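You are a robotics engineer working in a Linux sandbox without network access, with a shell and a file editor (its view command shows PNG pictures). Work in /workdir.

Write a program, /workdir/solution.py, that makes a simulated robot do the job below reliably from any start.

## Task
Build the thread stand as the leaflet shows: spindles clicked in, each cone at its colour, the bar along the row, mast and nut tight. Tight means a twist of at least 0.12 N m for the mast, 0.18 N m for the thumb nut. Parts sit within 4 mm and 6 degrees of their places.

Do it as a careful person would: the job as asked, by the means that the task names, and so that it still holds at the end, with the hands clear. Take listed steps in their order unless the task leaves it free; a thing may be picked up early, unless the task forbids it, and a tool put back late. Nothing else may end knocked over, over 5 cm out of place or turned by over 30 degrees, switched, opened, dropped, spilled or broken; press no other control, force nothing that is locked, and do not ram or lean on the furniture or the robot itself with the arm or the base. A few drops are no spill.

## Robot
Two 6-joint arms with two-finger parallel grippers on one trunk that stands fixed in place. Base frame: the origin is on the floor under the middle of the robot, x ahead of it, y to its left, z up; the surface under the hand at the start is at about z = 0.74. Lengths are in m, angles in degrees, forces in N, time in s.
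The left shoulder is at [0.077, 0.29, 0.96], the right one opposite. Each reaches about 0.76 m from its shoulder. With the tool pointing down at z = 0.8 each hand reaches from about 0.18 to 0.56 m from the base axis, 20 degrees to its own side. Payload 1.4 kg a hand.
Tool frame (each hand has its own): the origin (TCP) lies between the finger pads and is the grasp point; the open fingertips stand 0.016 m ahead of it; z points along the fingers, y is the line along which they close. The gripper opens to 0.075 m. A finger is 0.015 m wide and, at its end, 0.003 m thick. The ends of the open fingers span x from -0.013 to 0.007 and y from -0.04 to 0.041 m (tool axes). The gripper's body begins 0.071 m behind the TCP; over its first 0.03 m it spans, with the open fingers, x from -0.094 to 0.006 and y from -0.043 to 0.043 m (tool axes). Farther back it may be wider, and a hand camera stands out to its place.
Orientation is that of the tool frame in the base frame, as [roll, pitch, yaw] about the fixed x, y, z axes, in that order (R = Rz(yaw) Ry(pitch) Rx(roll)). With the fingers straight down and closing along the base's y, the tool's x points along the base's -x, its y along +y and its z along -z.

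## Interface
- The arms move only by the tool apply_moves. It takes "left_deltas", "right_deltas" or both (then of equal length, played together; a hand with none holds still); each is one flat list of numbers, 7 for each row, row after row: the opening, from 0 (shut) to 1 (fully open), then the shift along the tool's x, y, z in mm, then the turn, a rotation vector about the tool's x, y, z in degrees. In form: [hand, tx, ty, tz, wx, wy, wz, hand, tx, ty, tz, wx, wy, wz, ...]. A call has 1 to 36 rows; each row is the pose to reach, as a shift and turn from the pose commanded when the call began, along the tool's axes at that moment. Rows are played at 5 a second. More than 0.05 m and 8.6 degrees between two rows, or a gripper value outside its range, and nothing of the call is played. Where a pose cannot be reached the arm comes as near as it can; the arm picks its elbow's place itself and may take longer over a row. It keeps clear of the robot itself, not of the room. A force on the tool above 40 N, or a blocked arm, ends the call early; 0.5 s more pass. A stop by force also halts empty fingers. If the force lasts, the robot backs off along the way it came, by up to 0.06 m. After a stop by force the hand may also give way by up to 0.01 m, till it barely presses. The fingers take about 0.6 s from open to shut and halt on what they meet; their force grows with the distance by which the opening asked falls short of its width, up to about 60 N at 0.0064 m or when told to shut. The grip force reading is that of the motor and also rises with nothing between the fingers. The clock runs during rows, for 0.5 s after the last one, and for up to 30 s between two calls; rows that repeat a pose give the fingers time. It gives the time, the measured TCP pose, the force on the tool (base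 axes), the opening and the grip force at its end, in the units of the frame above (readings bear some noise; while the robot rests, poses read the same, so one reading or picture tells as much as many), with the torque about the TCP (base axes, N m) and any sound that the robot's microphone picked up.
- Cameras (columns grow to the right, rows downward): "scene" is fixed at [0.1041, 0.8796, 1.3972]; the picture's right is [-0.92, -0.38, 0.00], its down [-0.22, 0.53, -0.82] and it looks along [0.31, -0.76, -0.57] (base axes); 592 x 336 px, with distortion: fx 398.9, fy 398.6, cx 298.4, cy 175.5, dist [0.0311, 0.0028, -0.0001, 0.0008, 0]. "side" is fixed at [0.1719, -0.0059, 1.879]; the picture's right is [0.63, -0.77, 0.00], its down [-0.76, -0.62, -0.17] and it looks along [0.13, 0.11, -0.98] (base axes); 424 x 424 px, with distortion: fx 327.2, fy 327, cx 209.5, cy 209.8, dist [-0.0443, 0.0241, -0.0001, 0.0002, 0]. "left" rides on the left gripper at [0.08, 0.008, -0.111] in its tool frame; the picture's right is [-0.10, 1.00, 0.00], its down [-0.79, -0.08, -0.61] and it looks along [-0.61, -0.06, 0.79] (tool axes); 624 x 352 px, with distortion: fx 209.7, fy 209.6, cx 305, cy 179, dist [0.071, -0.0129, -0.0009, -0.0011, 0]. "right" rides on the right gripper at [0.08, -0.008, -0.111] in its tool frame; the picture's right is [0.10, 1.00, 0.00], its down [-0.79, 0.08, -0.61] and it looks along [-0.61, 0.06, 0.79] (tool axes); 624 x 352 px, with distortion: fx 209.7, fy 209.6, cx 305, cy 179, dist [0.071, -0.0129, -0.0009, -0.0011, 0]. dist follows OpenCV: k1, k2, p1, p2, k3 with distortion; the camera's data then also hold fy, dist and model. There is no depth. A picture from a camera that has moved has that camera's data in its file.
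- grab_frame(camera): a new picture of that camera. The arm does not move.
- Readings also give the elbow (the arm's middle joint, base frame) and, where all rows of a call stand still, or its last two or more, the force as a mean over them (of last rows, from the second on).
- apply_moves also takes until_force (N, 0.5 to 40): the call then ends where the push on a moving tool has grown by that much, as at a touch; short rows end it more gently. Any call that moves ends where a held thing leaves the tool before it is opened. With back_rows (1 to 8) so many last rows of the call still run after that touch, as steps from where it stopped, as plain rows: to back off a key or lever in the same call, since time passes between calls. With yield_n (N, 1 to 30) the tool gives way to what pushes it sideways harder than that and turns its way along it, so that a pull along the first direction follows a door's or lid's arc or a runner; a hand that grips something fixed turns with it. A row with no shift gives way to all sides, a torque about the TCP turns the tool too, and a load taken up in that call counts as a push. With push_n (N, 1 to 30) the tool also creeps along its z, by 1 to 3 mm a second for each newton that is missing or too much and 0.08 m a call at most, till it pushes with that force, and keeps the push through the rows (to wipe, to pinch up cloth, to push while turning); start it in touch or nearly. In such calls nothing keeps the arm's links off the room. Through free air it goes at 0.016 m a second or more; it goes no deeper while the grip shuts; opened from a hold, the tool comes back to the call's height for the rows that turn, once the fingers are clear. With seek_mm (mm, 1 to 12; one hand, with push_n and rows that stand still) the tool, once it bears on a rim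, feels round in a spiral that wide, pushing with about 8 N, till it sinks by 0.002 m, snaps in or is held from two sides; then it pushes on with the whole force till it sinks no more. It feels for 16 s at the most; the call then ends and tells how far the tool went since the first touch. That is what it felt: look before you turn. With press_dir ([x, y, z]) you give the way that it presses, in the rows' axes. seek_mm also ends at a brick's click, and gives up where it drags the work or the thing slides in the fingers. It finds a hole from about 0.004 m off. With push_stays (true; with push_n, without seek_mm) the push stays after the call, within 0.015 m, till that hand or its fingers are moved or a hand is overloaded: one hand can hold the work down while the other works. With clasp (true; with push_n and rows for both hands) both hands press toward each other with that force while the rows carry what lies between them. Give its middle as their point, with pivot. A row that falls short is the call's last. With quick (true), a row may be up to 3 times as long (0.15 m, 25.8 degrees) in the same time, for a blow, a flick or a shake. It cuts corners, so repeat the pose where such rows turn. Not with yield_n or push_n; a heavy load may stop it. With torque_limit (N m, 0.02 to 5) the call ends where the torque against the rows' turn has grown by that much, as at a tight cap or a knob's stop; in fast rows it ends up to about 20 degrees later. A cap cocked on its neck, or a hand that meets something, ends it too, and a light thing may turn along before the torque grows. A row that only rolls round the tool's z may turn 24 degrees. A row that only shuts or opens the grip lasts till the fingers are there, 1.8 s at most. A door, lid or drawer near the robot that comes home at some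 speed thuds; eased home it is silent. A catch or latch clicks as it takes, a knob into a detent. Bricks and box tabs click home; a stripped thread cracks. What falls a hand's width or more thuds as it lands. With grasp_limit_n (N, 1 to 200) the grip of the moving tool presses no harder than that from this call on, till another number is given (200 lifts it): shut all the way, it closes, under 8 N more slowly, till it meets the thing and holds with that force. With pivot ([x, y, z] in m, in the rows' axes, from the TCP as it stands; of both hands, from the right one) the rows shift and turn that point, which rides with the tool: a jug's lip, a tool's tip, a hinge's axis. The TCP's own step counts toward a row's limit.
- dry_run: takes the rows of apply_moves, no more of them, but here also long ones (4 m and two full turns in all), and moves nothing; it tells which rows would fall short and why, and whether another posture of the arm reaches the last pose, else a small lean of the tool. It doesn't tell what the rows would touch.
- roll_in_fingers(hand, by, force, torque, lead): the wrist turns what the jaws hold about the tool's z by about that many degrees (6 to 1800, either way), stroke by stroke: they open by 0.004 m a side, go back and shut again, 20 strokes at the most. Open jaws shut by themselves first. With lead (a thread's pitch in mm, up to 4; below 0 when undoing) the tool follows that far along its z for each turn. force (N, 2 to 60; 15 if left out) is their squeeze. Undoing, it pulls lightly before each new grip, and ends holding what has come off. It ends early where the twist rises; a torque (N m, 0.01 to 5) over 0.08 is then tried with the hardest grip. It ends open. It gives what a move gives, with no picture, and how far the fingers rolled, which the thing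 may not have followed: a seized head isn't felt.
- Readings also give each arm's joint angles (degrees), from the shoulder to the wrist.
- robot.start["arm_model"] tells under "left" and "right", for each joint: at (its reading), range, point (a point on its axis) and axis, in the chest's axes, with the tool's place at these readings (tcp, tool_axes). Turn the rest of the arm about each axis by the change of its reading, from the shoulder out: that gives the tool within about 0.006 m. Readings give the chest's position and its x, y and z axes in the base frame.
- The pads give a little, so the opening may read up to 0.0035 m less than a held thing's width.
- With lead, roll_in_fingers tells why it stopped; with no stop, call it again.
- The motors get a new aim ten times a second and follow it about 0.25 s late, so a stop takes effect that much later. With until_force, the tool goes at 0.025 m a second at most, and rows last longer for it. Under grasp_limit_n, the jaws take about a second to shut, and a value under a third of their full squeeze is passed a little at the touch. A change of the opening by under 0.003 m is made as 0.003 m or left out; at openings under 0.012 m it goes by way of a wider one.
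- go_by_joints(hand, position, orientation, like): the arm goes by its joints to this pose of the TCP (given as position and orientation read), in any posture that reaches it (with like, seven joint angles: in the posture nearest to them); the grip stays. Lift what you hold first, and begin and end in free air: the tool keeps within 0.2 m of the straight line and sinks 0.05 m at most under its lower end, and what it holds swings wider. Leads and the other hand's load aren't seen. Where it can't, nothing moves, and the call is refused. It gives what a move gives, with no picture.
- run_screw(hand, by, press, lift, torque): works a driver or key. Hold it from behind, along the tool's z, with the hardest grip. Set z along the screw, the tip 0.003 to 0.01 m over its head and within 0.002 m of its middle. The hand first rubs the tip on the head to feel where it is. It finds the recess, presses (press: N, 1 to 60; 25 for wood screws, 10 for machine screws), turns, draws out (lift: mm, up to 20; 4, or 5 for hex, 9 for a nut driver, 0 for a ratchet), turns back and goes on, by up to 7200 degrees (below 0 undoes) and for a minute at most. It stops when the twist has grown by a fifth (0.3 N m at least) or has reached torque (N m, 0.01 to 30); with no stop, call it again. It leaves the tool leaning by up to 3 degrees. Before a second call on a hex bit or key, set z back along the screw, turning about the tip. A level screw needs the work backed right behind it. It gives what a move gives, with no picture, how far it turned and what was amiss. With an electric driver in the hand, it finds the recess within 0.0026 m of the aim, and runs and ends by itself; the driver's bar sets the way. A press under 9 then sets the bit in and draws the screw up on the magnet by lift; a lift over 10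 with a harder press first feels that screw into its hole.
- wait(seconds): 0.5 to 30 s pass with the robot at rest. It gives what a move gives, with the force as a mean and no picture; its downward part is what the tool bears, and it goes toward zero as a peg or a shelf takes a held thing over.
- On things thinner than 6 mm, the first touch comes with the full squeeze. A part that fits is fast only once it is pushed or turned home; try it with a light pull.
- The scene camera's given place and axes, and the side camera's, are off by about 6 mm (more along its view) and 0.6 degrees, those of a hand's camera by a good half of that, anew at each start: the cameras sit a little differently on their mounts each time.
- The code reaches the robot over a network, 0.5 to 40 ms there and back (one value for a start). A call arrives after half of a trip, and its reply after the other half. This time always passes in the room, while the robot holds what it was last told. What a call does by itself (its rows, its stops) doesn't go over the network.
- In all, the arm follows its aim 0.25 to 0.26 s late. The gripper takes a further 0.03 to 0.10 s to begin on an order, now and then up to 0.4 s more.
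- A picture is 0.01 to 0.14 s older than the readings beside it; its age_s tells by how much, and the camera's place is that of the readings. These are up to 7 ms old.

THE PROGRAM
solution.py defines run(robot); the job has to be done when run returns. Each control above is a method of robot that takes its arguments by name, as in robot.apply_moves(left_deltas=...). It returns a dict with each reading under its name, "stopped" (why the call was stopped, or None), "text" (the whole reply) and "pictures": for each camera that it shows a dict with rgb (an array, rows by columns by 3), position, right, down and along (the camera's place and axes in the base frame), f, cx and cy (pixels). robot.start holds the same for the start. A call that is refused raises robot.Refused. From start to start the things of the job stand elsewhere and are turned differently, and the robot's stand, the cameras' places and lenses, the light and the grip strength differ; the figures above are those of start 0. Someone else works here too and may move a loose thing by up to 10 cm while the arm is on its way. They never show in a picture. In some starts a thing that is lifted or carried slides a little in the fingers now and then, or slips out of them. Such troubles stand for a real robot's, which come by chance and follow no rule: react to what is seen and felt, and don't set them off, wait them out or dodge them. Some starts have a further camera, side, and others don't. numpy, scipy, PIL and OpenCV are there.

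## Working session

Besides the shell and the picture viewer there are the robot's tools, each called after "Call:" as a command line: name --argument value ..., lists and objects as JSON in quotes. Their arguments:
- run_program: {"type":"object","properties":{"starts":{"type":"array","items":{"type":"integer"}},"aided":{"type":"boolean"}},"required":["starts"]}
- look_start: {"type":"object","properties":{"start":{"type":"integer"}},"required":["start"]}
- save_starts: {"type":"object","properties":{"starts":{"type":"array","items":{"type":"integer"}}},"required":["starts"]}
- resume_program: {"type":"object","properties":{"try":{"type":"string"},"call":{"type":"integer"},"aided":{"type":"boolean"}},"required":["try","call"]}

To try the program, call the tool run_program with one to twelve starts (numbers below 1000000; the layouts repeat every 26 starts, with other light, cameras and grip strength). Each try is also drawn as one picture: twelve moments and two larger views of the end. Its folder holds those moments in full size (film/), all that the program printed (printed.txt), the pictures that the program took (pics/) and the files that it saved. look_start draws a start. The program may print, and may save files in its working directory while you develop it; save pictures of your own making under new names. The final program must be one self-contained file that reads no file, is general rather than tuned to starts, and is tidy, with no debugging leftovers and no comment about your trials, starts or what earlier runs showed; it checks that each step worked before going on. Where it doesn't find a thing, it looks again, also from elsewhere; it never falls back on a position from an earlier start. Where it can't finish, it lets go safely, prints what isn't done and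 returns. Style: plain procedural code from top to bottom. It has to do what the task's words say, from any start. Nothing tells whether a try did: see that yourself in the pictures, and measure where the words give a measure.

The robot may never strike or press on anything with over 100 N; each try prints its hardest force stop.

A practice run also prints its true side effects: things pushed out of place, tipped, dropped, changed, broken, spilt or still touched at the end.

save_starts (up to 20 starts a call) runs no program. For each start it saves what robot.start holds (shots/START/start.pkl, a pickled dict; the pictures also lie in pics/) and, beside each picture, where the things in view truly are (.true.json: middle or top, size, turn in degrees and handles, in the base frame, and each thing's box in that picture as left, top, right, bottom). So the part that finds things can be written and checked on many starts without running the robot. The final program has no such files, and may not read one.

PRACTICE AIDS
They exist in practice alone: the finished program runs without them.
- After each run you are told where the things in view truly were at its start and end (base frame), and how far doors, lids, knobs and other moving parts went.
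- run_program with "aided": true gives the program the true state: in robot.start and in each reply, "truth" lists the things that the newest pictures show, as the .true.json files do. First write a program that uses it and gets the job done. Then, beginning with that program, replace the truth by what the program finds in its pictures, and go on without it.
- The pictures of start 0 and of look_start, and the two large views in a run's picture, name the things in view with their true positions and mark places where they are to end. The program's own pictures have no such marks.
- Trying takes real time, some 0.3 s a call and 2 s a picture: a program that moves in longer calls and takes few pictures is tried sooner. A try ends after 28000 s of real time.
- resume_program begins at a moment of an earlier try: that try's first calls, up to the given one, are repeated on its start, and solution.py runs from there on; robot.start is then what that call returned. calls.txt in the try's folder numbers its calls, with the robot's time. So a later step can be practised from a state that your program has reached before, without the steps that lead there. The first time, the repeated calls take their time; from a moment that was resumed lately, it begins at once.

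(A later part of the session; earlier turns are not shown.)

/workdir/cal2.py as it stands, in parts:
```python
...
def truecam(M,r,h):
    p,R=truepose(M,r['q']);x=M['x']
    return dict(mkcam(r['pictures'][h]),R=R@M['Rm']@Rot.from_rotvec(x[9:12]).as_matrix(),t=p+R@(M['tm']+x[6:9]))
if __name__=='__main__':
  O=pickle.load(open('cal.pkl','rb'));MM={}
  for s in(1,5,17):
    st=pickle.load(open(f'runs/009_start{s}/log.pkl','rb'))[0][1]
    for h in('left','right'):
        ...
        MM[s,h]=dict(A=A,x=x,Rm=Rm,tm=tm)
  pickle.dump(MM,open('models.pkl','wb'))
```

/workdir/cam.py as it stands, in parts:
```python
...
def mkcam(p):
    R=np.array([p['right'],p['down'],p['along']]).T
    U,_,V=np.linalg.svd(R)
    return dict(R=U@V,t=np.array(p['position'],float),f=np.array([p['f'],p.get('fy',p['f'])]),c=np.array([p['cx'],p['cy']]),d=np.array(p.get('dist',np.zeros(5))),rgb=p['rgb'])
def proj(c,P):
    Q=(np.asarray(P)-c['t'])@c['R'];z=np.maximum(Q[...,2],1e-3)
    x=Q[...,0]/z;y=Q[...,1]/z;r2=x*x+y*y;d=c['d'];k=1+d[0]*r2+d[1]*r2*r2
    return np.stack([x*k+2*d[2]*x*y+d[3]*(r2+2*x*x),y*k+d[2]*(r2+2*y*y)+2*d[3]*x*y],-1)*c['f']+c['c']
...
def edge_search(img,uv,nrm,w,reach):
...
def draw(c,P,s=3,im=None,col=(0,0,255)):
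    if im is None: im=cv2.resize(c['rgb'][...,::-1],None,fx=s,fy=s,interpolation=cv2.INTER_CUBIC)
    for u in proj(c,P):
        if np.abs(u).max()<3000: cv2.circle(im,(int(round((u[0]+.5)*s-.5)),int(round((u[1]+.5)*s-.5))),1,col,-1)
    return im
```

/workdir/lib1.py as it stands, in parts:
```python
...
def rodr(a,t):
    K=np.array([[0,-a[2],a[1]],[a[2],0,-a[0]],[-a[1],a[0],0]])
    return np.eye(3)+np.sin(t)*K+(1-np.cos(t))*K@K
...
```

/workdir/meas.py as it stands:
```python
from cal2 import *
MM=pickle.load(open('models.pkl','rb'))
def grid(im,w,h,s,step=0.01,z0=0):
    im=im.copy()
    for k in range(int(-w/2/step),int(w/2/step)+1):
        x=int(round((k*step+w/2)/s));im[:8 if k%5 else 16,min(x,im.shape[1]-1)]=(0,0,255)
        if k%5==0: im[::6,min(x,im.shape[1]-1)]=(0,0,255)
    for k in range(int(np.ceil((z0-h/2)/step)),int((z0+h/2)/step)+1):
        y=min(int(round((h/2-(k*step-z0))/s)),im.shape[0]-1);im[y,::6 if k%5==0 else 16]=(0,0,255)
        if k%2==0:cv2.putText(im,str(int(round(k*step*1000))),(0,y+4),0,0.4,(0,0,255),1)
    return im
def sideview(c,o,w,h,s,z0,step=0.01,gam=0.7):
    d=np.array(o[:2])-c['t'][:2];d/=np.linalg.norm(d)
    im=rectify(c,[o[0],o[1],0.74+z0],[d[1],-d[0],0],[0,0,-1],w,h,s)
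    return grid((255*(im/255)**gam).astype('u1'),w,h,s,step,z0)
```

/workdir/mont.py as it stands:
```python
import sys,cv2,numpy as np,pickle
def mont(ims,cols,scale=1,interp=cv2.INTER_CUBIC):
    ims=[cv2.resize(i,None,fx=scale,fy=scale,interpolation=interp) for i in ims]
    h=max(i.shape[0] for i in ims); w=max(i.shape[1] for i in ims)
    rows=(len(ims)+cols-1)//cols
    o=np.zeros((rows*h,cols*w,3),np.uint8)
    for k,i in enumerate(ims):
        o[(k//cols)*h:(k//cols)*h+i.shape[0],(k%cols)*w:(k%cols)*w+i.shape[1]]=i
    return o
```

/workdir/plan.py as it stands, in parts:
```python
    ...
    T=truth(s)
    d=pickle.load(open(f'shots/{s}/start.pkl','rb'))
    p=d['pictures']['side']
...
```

View /workdir/v/a.png

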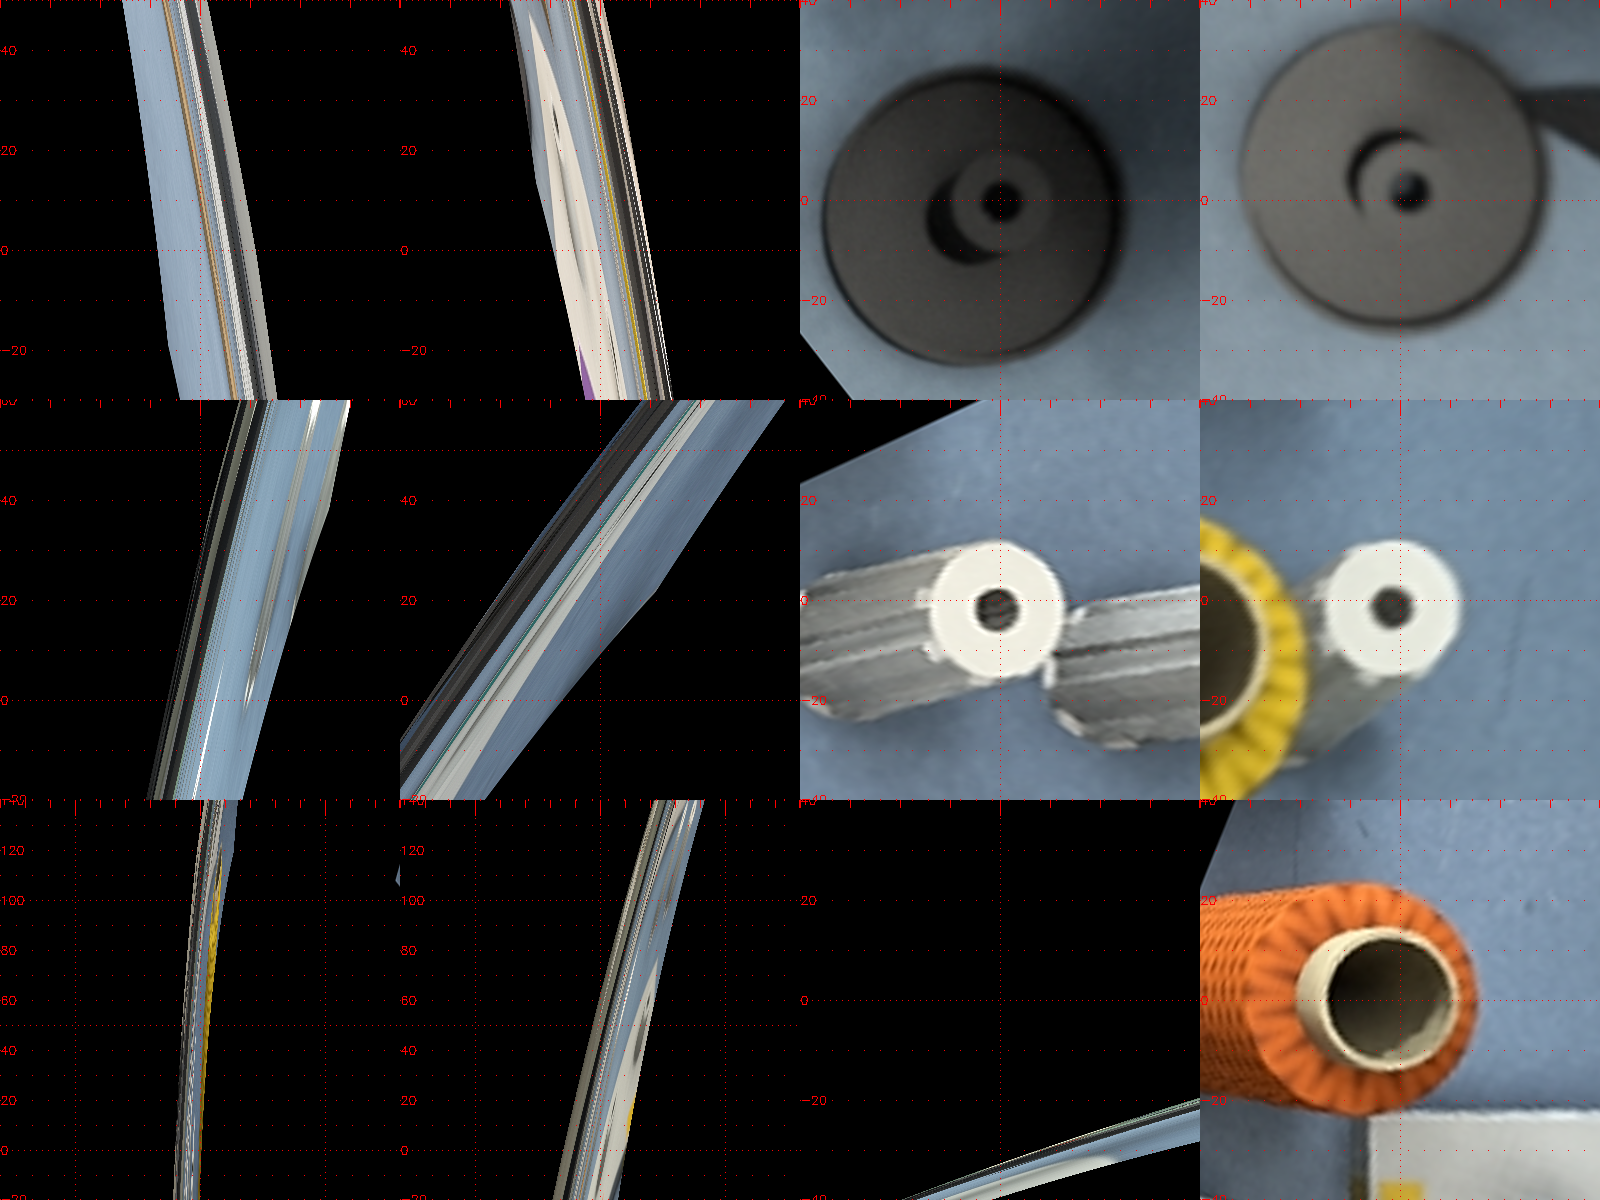

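View /workdir/v/b.png

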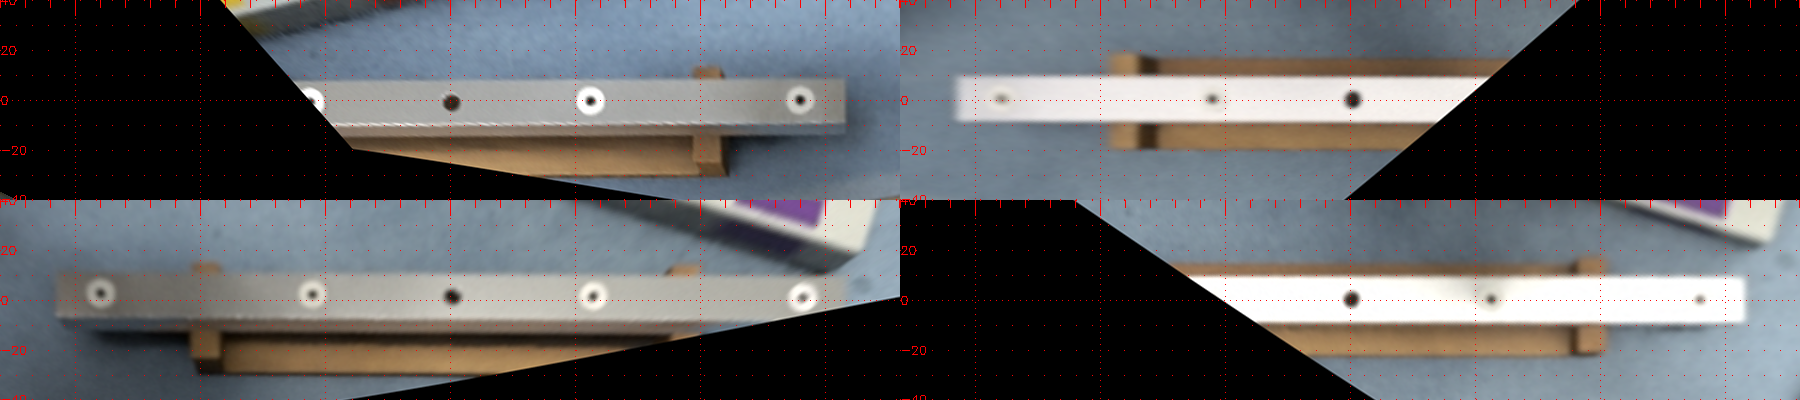

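```bash
cd /workdir; export OMP_NUM_THREADS=1 OPENBLAS_NUM_THREADS=1; sed -i 's/x=Q\[...,0\]\/z;y=Q\[...,1\]\/z;r2=x\*x+y\*y;/x=Q[...,0]\/z;y=Q[...,1]\/z;r2=np.minimum(x*x+y*y,3.5);/' cam.py; python3 - <<'E'
from meas import *
V=[]
for s,run in((1,'009'),(5,'009'),(17,'009'),(1,'010')):
    L=pickle.load(open(f'runs/{run}_start{s}/log.pkl','rb'))
    T=L[0][1]['truth']
    for t,r in L[1:]:
        h=t.split('_')[0];V.append((truecam(MM[s,h],r,h),T,s))
def best(name,z,lo,hi,n):
    out=[]
    for c,T,s in V:
        for t in T:
            if name in t['name']:
                p=np.array(t['centre']);uv=proj(c,p);d=p-c['t'];el=np.degrees(np.arcsin(-d[2]/np.linalg.norm(d)))
                if 50<uv[0]<574 and 40<uv[1]<(150 if abs(uv[0]-305)<200 else 300) and lo<el<hi and d@c['R'][:,2]>0: out.append((np.linalg.norm(d),c,t))
    out.sort(key=lambda x:x[0]);return out[:n]
ims=[]
for d,c,t in best('dish',0,10,35,2): ims.append(sideview(c,t['centre'],0.08,0.08,0.0002,0.01))
for d,c,t in best('adapter',0,10,35,2): ims.append(sideview(c,t['centre'],0.08,0.08,0.0002,0.02,gam=1))
for d,c,t in best('thread cone',0,10,30,2): ims.append(sideview(c,t['centre'],0.16,0.16,0.0004,0.06,gam=1))
L=pickle.load(open('runs/005_start0/log.pkl','rb'))
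ims.append(cv2.resize(L[16][1]['pictures']['right']['rgb'][::-1,::-1,::-1][185:245,315:375],(400,400),interpolation=cv2.INTER_CUBIC))
ims.append(cv2.resize(L[17][1]['pictures']['right']['rgb'][::-1,::-1,::-1][220:300,418:498],(400,400),interpolation=cv2.INTER_CUBIC))
cv2.imwrite('v/a.png',mont(ims,4))
E
```

```text
(no output)
```

View /workdir/v/a.png

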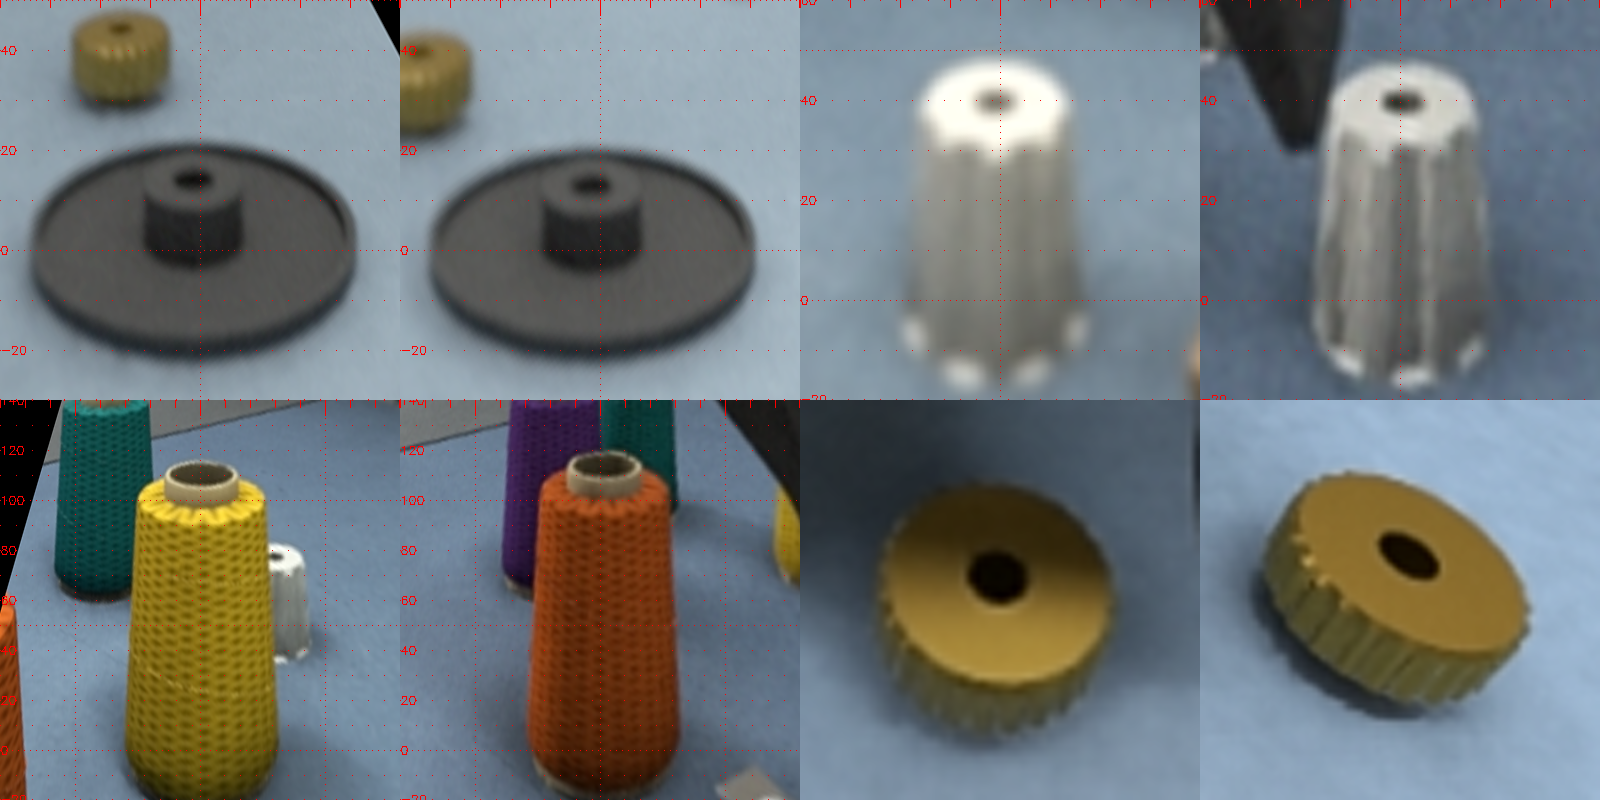

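```bash
cd /workdir; export OMP_NUM_THREADS=1 OPENBLAS_NUM_THREADS=1; cat > fing.py <<'E'
from cal2 import *
import os
MM=pickle.load(open('models.pkl','rb'))
V0=np.array([[-0.045,0.0,-0.02],[-0.009,0,0.017],[0.003,0,0.017],[0.003,0.003,0.017],[0.003,0.010,-0.005],[0.003,0.028,-0.035]])
NS=[12,4,2,8,10]
def fmodel(V,w):
    P=[];T=[];S=[];K=[]
    for sg in(1,-1):
        W=(V+[0,w/2,0])*[1,sg,1]
        for i,n in enumerate(NS):
            t=(np.arange(n)+0.5)/n;P.append(W[i]+(W[i+1]-W[i])*t[:,None]);T.append(np.tile(W[i+1]-W[i],(n,1)));S+=[sg]*n;K+=[i]*n
    return np.concatenate(P),np.concatenate(T),np.array(S),np.array(K)
def camof(h,x,pic):
    M=MM[1,h];return dict(mkcam(pic),R=M['Rm']@Rot.from_rotvec(x[3:]).as_matrix(),t=np.array([0.08,0.008 if h=='left' else -0.008,-0.111])+x[:3])
def meas(c,V,w,reach):
    P,T,S,K=fmodel(V,w);uv=proj(c,P);t=proj(c,P+1e-3*T)-uv;t/=np.linalg.norm(t,axis=1)[:,None]
    n=t[:,::-1]*[1,-1]*S[:,None]
    img=np.sqrt(c['rgb'].astype('f4')*255)
    off,st=edge_search(c['rgb'].astype('f4'),uv,n,np.tile([-.33,-.33,-.33],(len(n),1)),reach)
    return uv+n*off[:,None],n,(st>12)&((K>1)|(w>0.04))
if __name__=='__main__':
    D=[];keys=[]
    for s in sorted(int(x) for x in os.listdir('shots')):
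        d=pickle.load(open(f'shots/{s}/start.pkl','rb'))
        for h in('left','right'):
            keys.append((s,h));D.append((len(keys)-1,h,d['pictures'][h],0.075))
            if s in(1,5,17):
                L=pickle.load(open(f'runs/009_start{s}/log.pkl','rb'))
                D+=[(len(keys)-1,h,r['pictures'][h],r[h+'_width']) for t,r in L if t==h+'_f' and r[h+'_width']>0.005]
    X=np.zeros((len(keys),6));V=V0.copy()
    for it,reach in enumerate((12,9,6,4,3,2,2)):
        Ms=[meas(camof(h,X[k],p),V,w,reach) for k,h,p,w in D]
        base=[camof(h,np.zeros(6),p) for k,h,p,w in D]
        def res(i,x,V):
            k,h,p,w=D[i];q,n,ok=Ms[i];c=base[i];c=dict(c,R=c['R']@rodr(x[3:]/(np.linalg.norm(x[3:])+1e-12),np.linalg.norm(x[3:])),t=c['t']+x[:3])
            return ((proj(c,fmodel(V,w)[0])-q)*n).sum(1)[ok]
        for inner in range(3):
            n=18+X.size;H=np.zeros((n,n));g=np.zeros(n);allr=[]
            for i,(k,h,p,w) in enumerate(D):
                z=np.r_[V.ravel(),X[k]];f=lambda z:res(i,z[18:],z[:18].reshape(6,3));r=f(z)
                J=np.array([(f(z+1e-5*e)-r)/1e-5 for e in np.eye(24)]).T;wt=1/(1+(r/(0.2*reach))**2)/0.3**2
                ix=np.r_[:18,18+6*k:24+6*k];H[np.ix_(ix,ix)]+=J.T@(J*wt[:,None]);g[ix]+=J.T@(r*wt);allr.append(r)
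            sg=np.r_[np.full(18,0.003 if it>1 else 0.0003),np.tile([0.0035]*3+[0.006]*3,len(keys))];z=np.r_[(V-V0).ravel(),X.ravel()]
            sg[[2,17]]=1e-5
            d=-np.linalg.solve(H+np.diag(1/sg**2),g+z/sg**2);V=V+d[:18].reshape(6,3);X=X+d[18:].reshape(-1,6)
        print(reach,np.median(np.abs(np.concatenate(allr))))
    print(np.round(V*1000,1));print(X.mean(0).round(4),X.std(0).round(4))
    for k,(s,h) in enumerate(keys):
        if s in(1,5,17): print(s,h,np.round(X[k,:3]*1000,1),np.round(np.degrees(X[k,3:]),2),np.round((MM[s,h]['x'][6:9])*1000,1),np.round(np.degrees(MM[s,h]['x'][9:12]),2))
    ims=[]
    for i in(0,1,2,3,5,7):
        k,h,p,w=D[i];c=camof(h,X[k],p);ims.append(draw(c,fmodel(V,w)[0],4)[520:1000,850:1600])
    cv2.imwrite('v/a.png',mont(ims,3,0.8))
    pickle.dump((V,X,keys),open('fing.pkl','wb'))
E
python3 fing.py
```

```text
12 0.28359448959520583
9 0.1145027580542666
6 0.08977880177831585
4 0.08270900527002881
3 0.07911329730620045
2 0.0755792598977209
2 0.07607566761307685
[[-37.4   1.3 -20. ]
 [ -7.1  -0.1  14.2]
 [  4.6   0.3  16.2]
 [  5.7   2.6  15.7]
 [  5.8   7.5 -11.8]
 [  5.9  17.  -35. ]]
[-0.0005  0.0001  0.0005 -0.      0.0025  0.0003] [0.0031 0.0021 0.0029 0.0034 0.0028 0.0031]
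1 left [ 4.  -2.6 -2.3] [-0.48  0.33 -0.12] [ 6.7 -2.   0.5] [-0.96  0.4   0.35]
1 right [ 3.5 -3.   1.7] [0.18 0.15 0.19] [ 4.1 -1.4  2. ] [-0.17 -0.15 -0.16]
5 left [-4.8  0.5  2.4] [0.39 0.18 0.21] [-1.6 -1.   3.6] [-0.15  0.46  0.29]
5 right [0.  1.4 2.3] [-0.09 -0.1   0.28] [2.3 1.9 3.8] [-0.45 -0.27 -0.22]
17 left [-4.5 -3.4  3. ] [-0.08 -0.28 -0.12] [-1.8 -4.7  4. ] [-0.67 -0.07  0.17]
17 right [ 2.5 -1.1 -4.4] [-0.1   0.23 -0.13] [ 3.3  0.6 -3.7] [-0.36 -0.28 -0.21]
```

View /workdir/v/a.png

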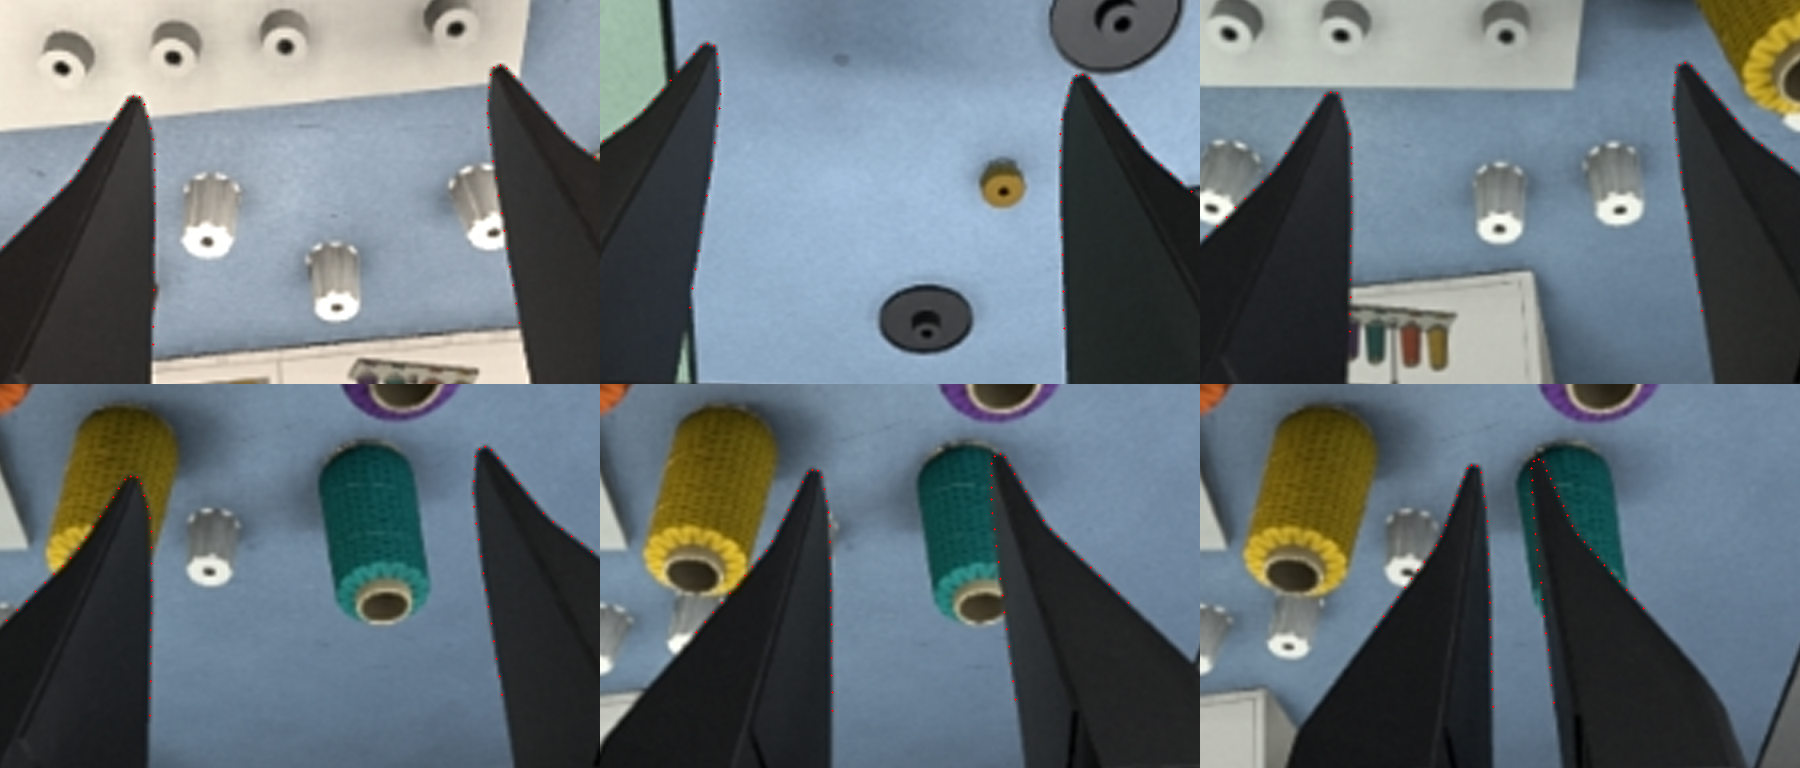

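```bash
cd /workdir; ls; wc -l *.py; cat kin.py lib1.py cam.py
```

```text
basefit.py
cal.pkl
cal2.py
calfit.py
cam.py
fing.pkl
fing.py
kin.py
lay.py
lib0.py
lib1.py
meas.py
models.pkl
mont.py
pics
plan.py
runs
shots
solution.py
start0
v
   63 basefit.py
   39 cal2.py
   39 calfit.py
   63 cam.py
   54 fing.py
   42 kin.py
   19 lay.py
   25 lib0.py
  101 lib1.py
   15 meas.py
    9 mont.py
   20 plan.py
  126 solution.py
  615 total
import numpy as np,pickle
from scipy.spatial.transform import Rotation as Rot
IDX=[0,1,3,4,5,6]
def rodr(a,t):
    K=np.array([[0,-a[2],a[1]],[a[2],0,-a[0]],[-a[1],a[0],0]])
    return np.eye(3)+np.sin(t)*K+(1-np.cos(t))*K@K
class Arm:
    def __init__(s,m,chest):
        s.at=np.radians(m['at'])[IDX]; s.rng=np.radians(m['range'])[IDX]
        s.pt=np.array(m['point'])[IDX]+chest; s.ax=np.array(m['axis'])[IDX]; s.ax/=np.linalg.norm(s.ax,axis=1)[:,None]
        s.tcp=np.array(m['tcp'])+chest; s.R=np.array(m['tool_axes']).T
    def fk(s,q):
        R=np.eye(3);t=np.zeros(3);A=[];P=[]
        for i in range(6):
            a=R@s.ax[i];p=R@s.pt[i]+t;A.append(a);P.append(p)
            r=rodr(a,q[i]-s.at[i]);R=r@R;t=r@(t-p)+p
        p=R@s.tcp+t;A=np.array(A);P=np.array(P)
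        J=np.vstack([np.cross(A,p-P).T,A.T])
        return p,R@s.R,J,P
    def ik(s,p,R,q=None):
        q=s.at.copy() if q is None else q.copy()
        for _ in range(60):
            p0,R0,J,_=s.fk(q)
            e=np.r_[p-p0,0.2*Rot.from_matrix(R@R0.T).as_rotvec()]
            if np.linalg.norm(e)<1e-4: break
            J=J*np.array([1,1,1,.2,.2,.2])[:,None]
            d=np.linalg.solve(J.T@J+1e-4*np.eye(6),J.T@e)
            q=np.clip(q+d*min(1,0.4/np.abs(d).max()),s.rng[:,0],s.rng[:,1])
        return q,np.linalg.norm(e)
def down(yaw,pitch=0):
    return (Rot.from_euler('z',yaw,degrees=True)*Rot.from_euler('y',-pitch,degrees=True)).as_matrix()@np.diag([-1.,1,-1])
if __name__=='__main__':
    d=pickle.load(open('shots/0/start.pkl','rb'))
    A=Arm(d['arm_model']['right'],np.array(d['chest position']))
    print(A.pt, A.tcp)
    d2=pickle.load(open('shots/3/start.pkl','rb'))
    print(A.fk(np.radians(d2['right_joint angles'])[IDX])[0],d2['right_position'])
    for yaw,pit in [(0,0),(90,0),(0,15),(0,30),(0,45),(0,60),(0,90)]:
      print('yaw',yaw,'pitch',pit)
      for z in [0.75,0.8,0.85,0.9,0.95,1.0,1.05,1.1,1.15]:
        ok=[x for x in np.arange(0.1,0.85,0.01) if A.ik(np.array([0.06+x,-0.3,z]),down(yaw,pit))[1]<1e-3]
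        print('  ',z,(round(min(ok),2),round(max(ok),2)) if ok else None)
import numpy as np,pickle
from scipy.spatial.transform import Rotation as Rot
IDX=[0,1,3,4,5,6]
def rodr(a,t):
    K=np.array([[0,-a[2],a[1]],[a[2],0,-a[0]],[-a[1],a[0],0]])
    return np.eye(3)+np.sin(t)*K+(1-np.cos(t))*K@K
class Arm:
    def __init__(s,m,chest):
        s.at=np.radians(m['at'])[IDX]; s.rng=np.radians(m['range'])[IDX]
        s.pt=np.array(m['point'])[IDX]+chest; s.ax=np.array(m['axis'])[IDX]; s.ax/=np.linalg.norm(s.ax,axis=1)[:,None]
        s.tcp=np.array(m['tcp'])+chest; s.R=np.array(m['tool_axes']).T
    def fk(s,q):
        R=np.eye(3);t=np.zeros(3);A=[];P=[]
        for i in range(6):
            a=R@s.ax[i];p=R@s.pt[i]+t;A.append(a);P.append(p)
            r=rodr(a,q[i]-s.at[i]);R=r@R;t=r@(t-p)+p
        p=R@s.tcp+t;A=np.array(A);P=np.array(P)
        J=np.vstack([np.cross(A,p-P).T,A.T])
        return p,R@s.R,J,P
    def ik(s,p,R,q=None):
        q=s.at.copy() if q is None else q.copy()
        for _ in range(60):
            p0,R0,J,_=s.fk(q)
            e=np.r_[p-p0,0.2*Rot.from_matrix(R@R0.T).as_rotvec()]
            if np.linalg.norm(e)<1e-4: break
            J=J*np.array([1,1,1,.2,.2,.2])[:,None]
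            d=np.linalg.solve(J.T@J+1e-4*np.eye(6),J.T@e)
            q=np.clip(q+d*min(1,0.4/np.abs(d).max()),s.rng[:,0],s.rng[:,1])
        return q,np.linalg.norm(e)
import numpy as np,time,pickle,cv2
from scipy.spatial.transform import Rotation as Rot
def down(yaw,pitch=0):
    return (Rot.from_euler('z',yaw,degrees=True)*Rot.from_euler('y',-pitch,degrees=True)).as_matrix()@np.diag([-1.,1,-1])
def eul(R): return Rot.from_matrix(R).as_euler('xyz',degrees=True).tolist()
def pose(r,h): return np.array(r[h+'_position']),Rot.from_euler('xyz',r[h+'_orientation'],degrees=True).as_matrix()
LOG=[]
def keep(tag,r):
    LOG.append((tag,dict(r)))
    pickle.dump(LOG,open('log.pkl','wb'))
CMD={}
GRIP={'left':1.,'right':1.}
def goj(robot,h,p,R):
    r=robot.go_by_joints(hand=h,position=list(map(float,p)),orientation=eul(R))
    CMD[h]=(np.array(p,float),R);return r
def mv(robot,h,p,R=None,g=None,step=0.03,hold=0,**kw):
    p0,R0=CMD[h]
    if R is None:R=R0
    if g is not None:GRIP[h]=g
    d=R0.T@(np.array(p)-p0);w=Rot.from_matrix(R0.T@R).as_rotvec(degrees=True)
    n=int(max(1,np.ceil(np.linalg.norm(d)/step),np.ceil(np.linalg.norm(w)/8)))
    rows=[]
    for i in list(range(1,n+1))+[n]*hold: rows+=[GRIP[h]]+list(d*1000*i/n)+list(w*i/n)
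    r=robot.apply_moves(**{h+'_deltas':[float(x) for x in rows]},**kw)
    CMD[h]=(np.array(p,float),R);return r

ARM={}
def init(robot):
    for h in('left','right'):
        ARM[h]=Arm(robot.start['arm_model'][h],np.array(robot.start['chest position']))
def radial(h,p): return np.degrees(np.arctan2(p[1]-(0.3 if h=='left' else -0.3),p[0]-0.06))
def ok(h,p,R): return ARM[h].ik(np.array(p),R)[1]<5e-4
def shot(robot,h,p,R,tag='',g=None):
    if not ok(h,p,R): print('skip',h,p,tag);return
    r=mv(robot,h,p,R,g=g)
    if 'reach' in r['text'] or r['stopped']: print(r['text']); goj(robot,h,p,R)
    f=robot.grab_frame(camera=h);r=dict(r);r['pictures']=f['pictures'];r['truth']=f.get('truth');r['ftext']=f['text'];r['cmd']=CMD[h];keep(h+tag,r)
    print(h,tag,np.round(p,3),np.round((np.array(r[h+'_position'])-p)*1000,1),np.round(Rot.from_matrix(pose(r,h)[1]@R.T).as_rotvec(degrees=True),1),r[h+'_wrist_force'])
    return r
QC={}
def qread(r,h):
    q=np.radians(r[h+'_joint angles'])[IDX]
    p,R=pose(r,h)
    for _ in range(2):
        p0,R0,J,_=ARM[h].fk(q)
        q0=np.radians(r[h+'_joint angles'])[IDX]
        A=np.vstack([J[:3]/5e-5,J[3:]/5e-4,np.eye(6)/5e-4])
        b=np.r_[(p-p0)/5e-5,Rot.from_matrix(R@R0.T).as_rotvec()/5e-4,(q0-q)/5e-4]
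        q=q+np.linalg.lstsq(A,b,rcond=None)[0]
    return q
def mq(robot,h,q,**kw):
    p,R,_,_=ARM[h].fk(q);QC[h]=q.copy()
    return mv(robot,h,p,R,**kw)
def playq(robot,h,qs,**kw):
    p0,R0=CMD[h];rows=[]
    for q in qs:
        p,R,_,_=ARM[h].fk(q)
        rows+=[GRIP[h]]+list(R0.T@(p-p0)*1000)+list(Rot.from_matrix(R0.T@R).as_rotvec(degrees=True))
    r=robot.apply_moves(**{h+'_deltas':[float(x) for x in rows]},**kw)
    CMD[h]=(p,R);QC[h]=q.copy();return r
BAND=np.radians([0.35,1.3,-0.9,1.5,1.0,0.9])
def goq(robot,h,q,dither=True,**kw):
    n=int(np.ceil(np.abs(q-QC[h]).sum()/np.radians(7.5)))+1
    qs=[QC[h]+(q-QC[h])*i/n for i in range(1,n+1)]
    amax=min(2.2,np.radians(4.1)/np.linalg.norm(ARM[h].fk(q)[2][3:]@BAND))
    if dither: qs+=[q+BAND*min(a,amax)*(-1)**i for i,a in enumerate(np.linspace(2.2,0.8,12))]+[q]
    while qs:
        r=playq(robot,h,qs[:36],**kw);qs=qs[36:]
        if 'reach' in r['text'] or r['stopped']: print(r['text'])
    return r
def snap(robot,h,r,tag=''):
    f=robot.grab_frame(camera=h);r=dict(r);r['pictures']=f['pictures'];r['truth']=f.get('truth');r['q']=qread(r,h);r['qc']=QC[h].copy();keep(h+tag,r);return r
import numpy as np,cv2,pickle
from scipy.spatial.transform import Rotation as Rot
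from scipy.optimize import least_squares
from scipy import ndimage
from mont import mont
def mkcam(p):
    R=np.array([p['right'],p['down'],p['along']]).T
    U,_,V=np.linalg.svd(R)
    return dict(R=U@V,t=np.array(p['position'],float),f=np.array([p['f'],p.get('fy',p['f'])]),c=np.array([p['cx'],p['cy']]),d=np.array(p.get('dist',np.zeros(5))),rgb=p['rgb'])
def proj(c,P):
    Q=(np.asarray(P)-c['t'])@c['R'];z=np.maximum(Q[...,2],1e-3)
    x=Q[...,0]/z;y=Q[...,1]/z;r2=np.minimum(x*x+y*y,3.5);d=c['d'];k=1+d[0]*r2+d[1]*r2*r2
    return np.stack([x*k+2*d[2]*x*y+d[3]*(r2+2*x*x),y*k+d[2]*(r2+2*y*y)+2*d[3]*x*y],-1)*c['f']+c['c']
def rays(c,uv):
    a=(np.asarray(uv,float)-c['c'])/c['f'];x,y=a[...,0].copy(),a[...,1].copy();d=c['d']
    for _ in range(12):
        r2=x*x+y*y;k=1+d[0]*r2+d[1]*r2*r2
        x,y=(a[...,0]-2*d[2]*x*y-d[3]*(r2+2*x*x))/k,(a[...,1]-d[2]*(r2+2*y*y)-2*d[3]*x*y)/k
    return np.stack([x,y,np.ones_like(x)],-1)@c['R'].T
def onz(c,uv,z):
    d=rays(c,uv);return c['t']+d*((z-c['t'][2])/d[...,2])[...,None]
def moved(c,x):
    return dict(c,R=Rot.from_rotvec(x[3:6]).as_matrix()@c['R'],t=c['t']+x[:3])
def rectify(c,o,ex,ey,w,h,s):
    U,V=np.meshgrid(np.arange(-w/2,w/2,s),np.arange(-h/2,h/2,s))
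    uv=proj(c,np.array(o)+U[...,None]*np.array(ex)+V[...,None]*np.array(ey)).astype('f4')
    return cv2.remap(c['rgb'][...,::-1].copy(),uv[...,0],uv[...,1],cv2.INTER_CUBIC)
def edge_search(img,uv,nrm,w,reach):
    s=np.arange(-reach-1,reach+1.01,0.5)
    tan=nrm[:,::-1]*[1,-1]
    v=0
    for o in(-0.7,0,0.7):
        P=(uv[:,None]+nrm[:,None]*s[None,:,None]+o*tan[:,None]).astype('f4')
        v=v+cv2.remap(img,P[...,0],P[...,1],cv2.INTER_CUBIC,borderMode=cv2.BORDER_REPLICATE)/3
    v=np.einsum('nsc,nc->ns',v,w)
    g=v[:,:-4]+v[:,1:-3]-v[:,3:-1]-v[:,4:]
    g/=3
    s=s[2:-2]
    k=np.clip(np.argmax(g*(1-0.4*(s/reach)**2),1),1,len(s)-2);i=np.arange(len(k))
    a,b,c=g[i,k-1],g[i,k],g[i,k+1]
    den=a-2*b+c
    off=s[k]+0.5*np.clip(0.5*(a-c)/np.where(den<-1e-6,den,-1e-6),-1,1)
    return off,b
def seg(a,b,n,w):
    a,b=np.array(a,float),np.array(b,float);t=(np.arange(n)+0.5)/n
    P=a+(b-a)*t[:,None];d=(b-a)/np.linalg.norm(b-a)
    return P,np.tile([d[1],-d[0],0],(n,1)),np.tile(d,(n,1)),np.tile(w,(n,1))
def rect(cx,cy,hx,hy,z,nx,ny,w):
    C=[(cx-hx,cy-hy,z),(cx+hx,cy-hy,z),(cx+hx,cy+hy,z),(cx-hx,cy+hy,z)]
    return cat([seg(C[i],C[(i+1)%4],[nx,ny][i%2],w) for i in range(4)])
def circ(cx,cy,z,r,n,w):
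    a=np.arange(n)*2*np.pi/n;N=np.c_[np.cos(a),np.sin(a),0*a]
    return np.array([cx,cy,z])+r*N,N,np.c_[-np.sin(a),np.cos(a),0*a],np.tile(w,(n,1))
def cat(L): return tuple(np.concatenate(x) for x in zip(*L))
def normals(c,P,N,T):
    uv=proj(c,P);t=proj(c,P+1e-4*T)-uv;t/=np.linalg.norm(t,axis=1)[:,None]+1e-12
    n=t[:,::-1]*[1,-1];n*=np.sign(((proj(c,P+1e-4*N)-uv)*n).sum(1))[:,None]
    return uv,n
def draw(c,P,s=3,im=None,col=(0,0,255)):
    if im is None: im=cv2.resize(c['rgb'][...,::-1],None,fx=s,fy=s,interpolation=cv2.INTER_CUBIC)
    for u in proj(c,P):
        if np.abs(u).max()<3000: cv2.circle(im,(int(round((u[0]+.5)*s-.5)),int(round((u[1]+.5)*s-.5))),1,col,-1)
    return im
```

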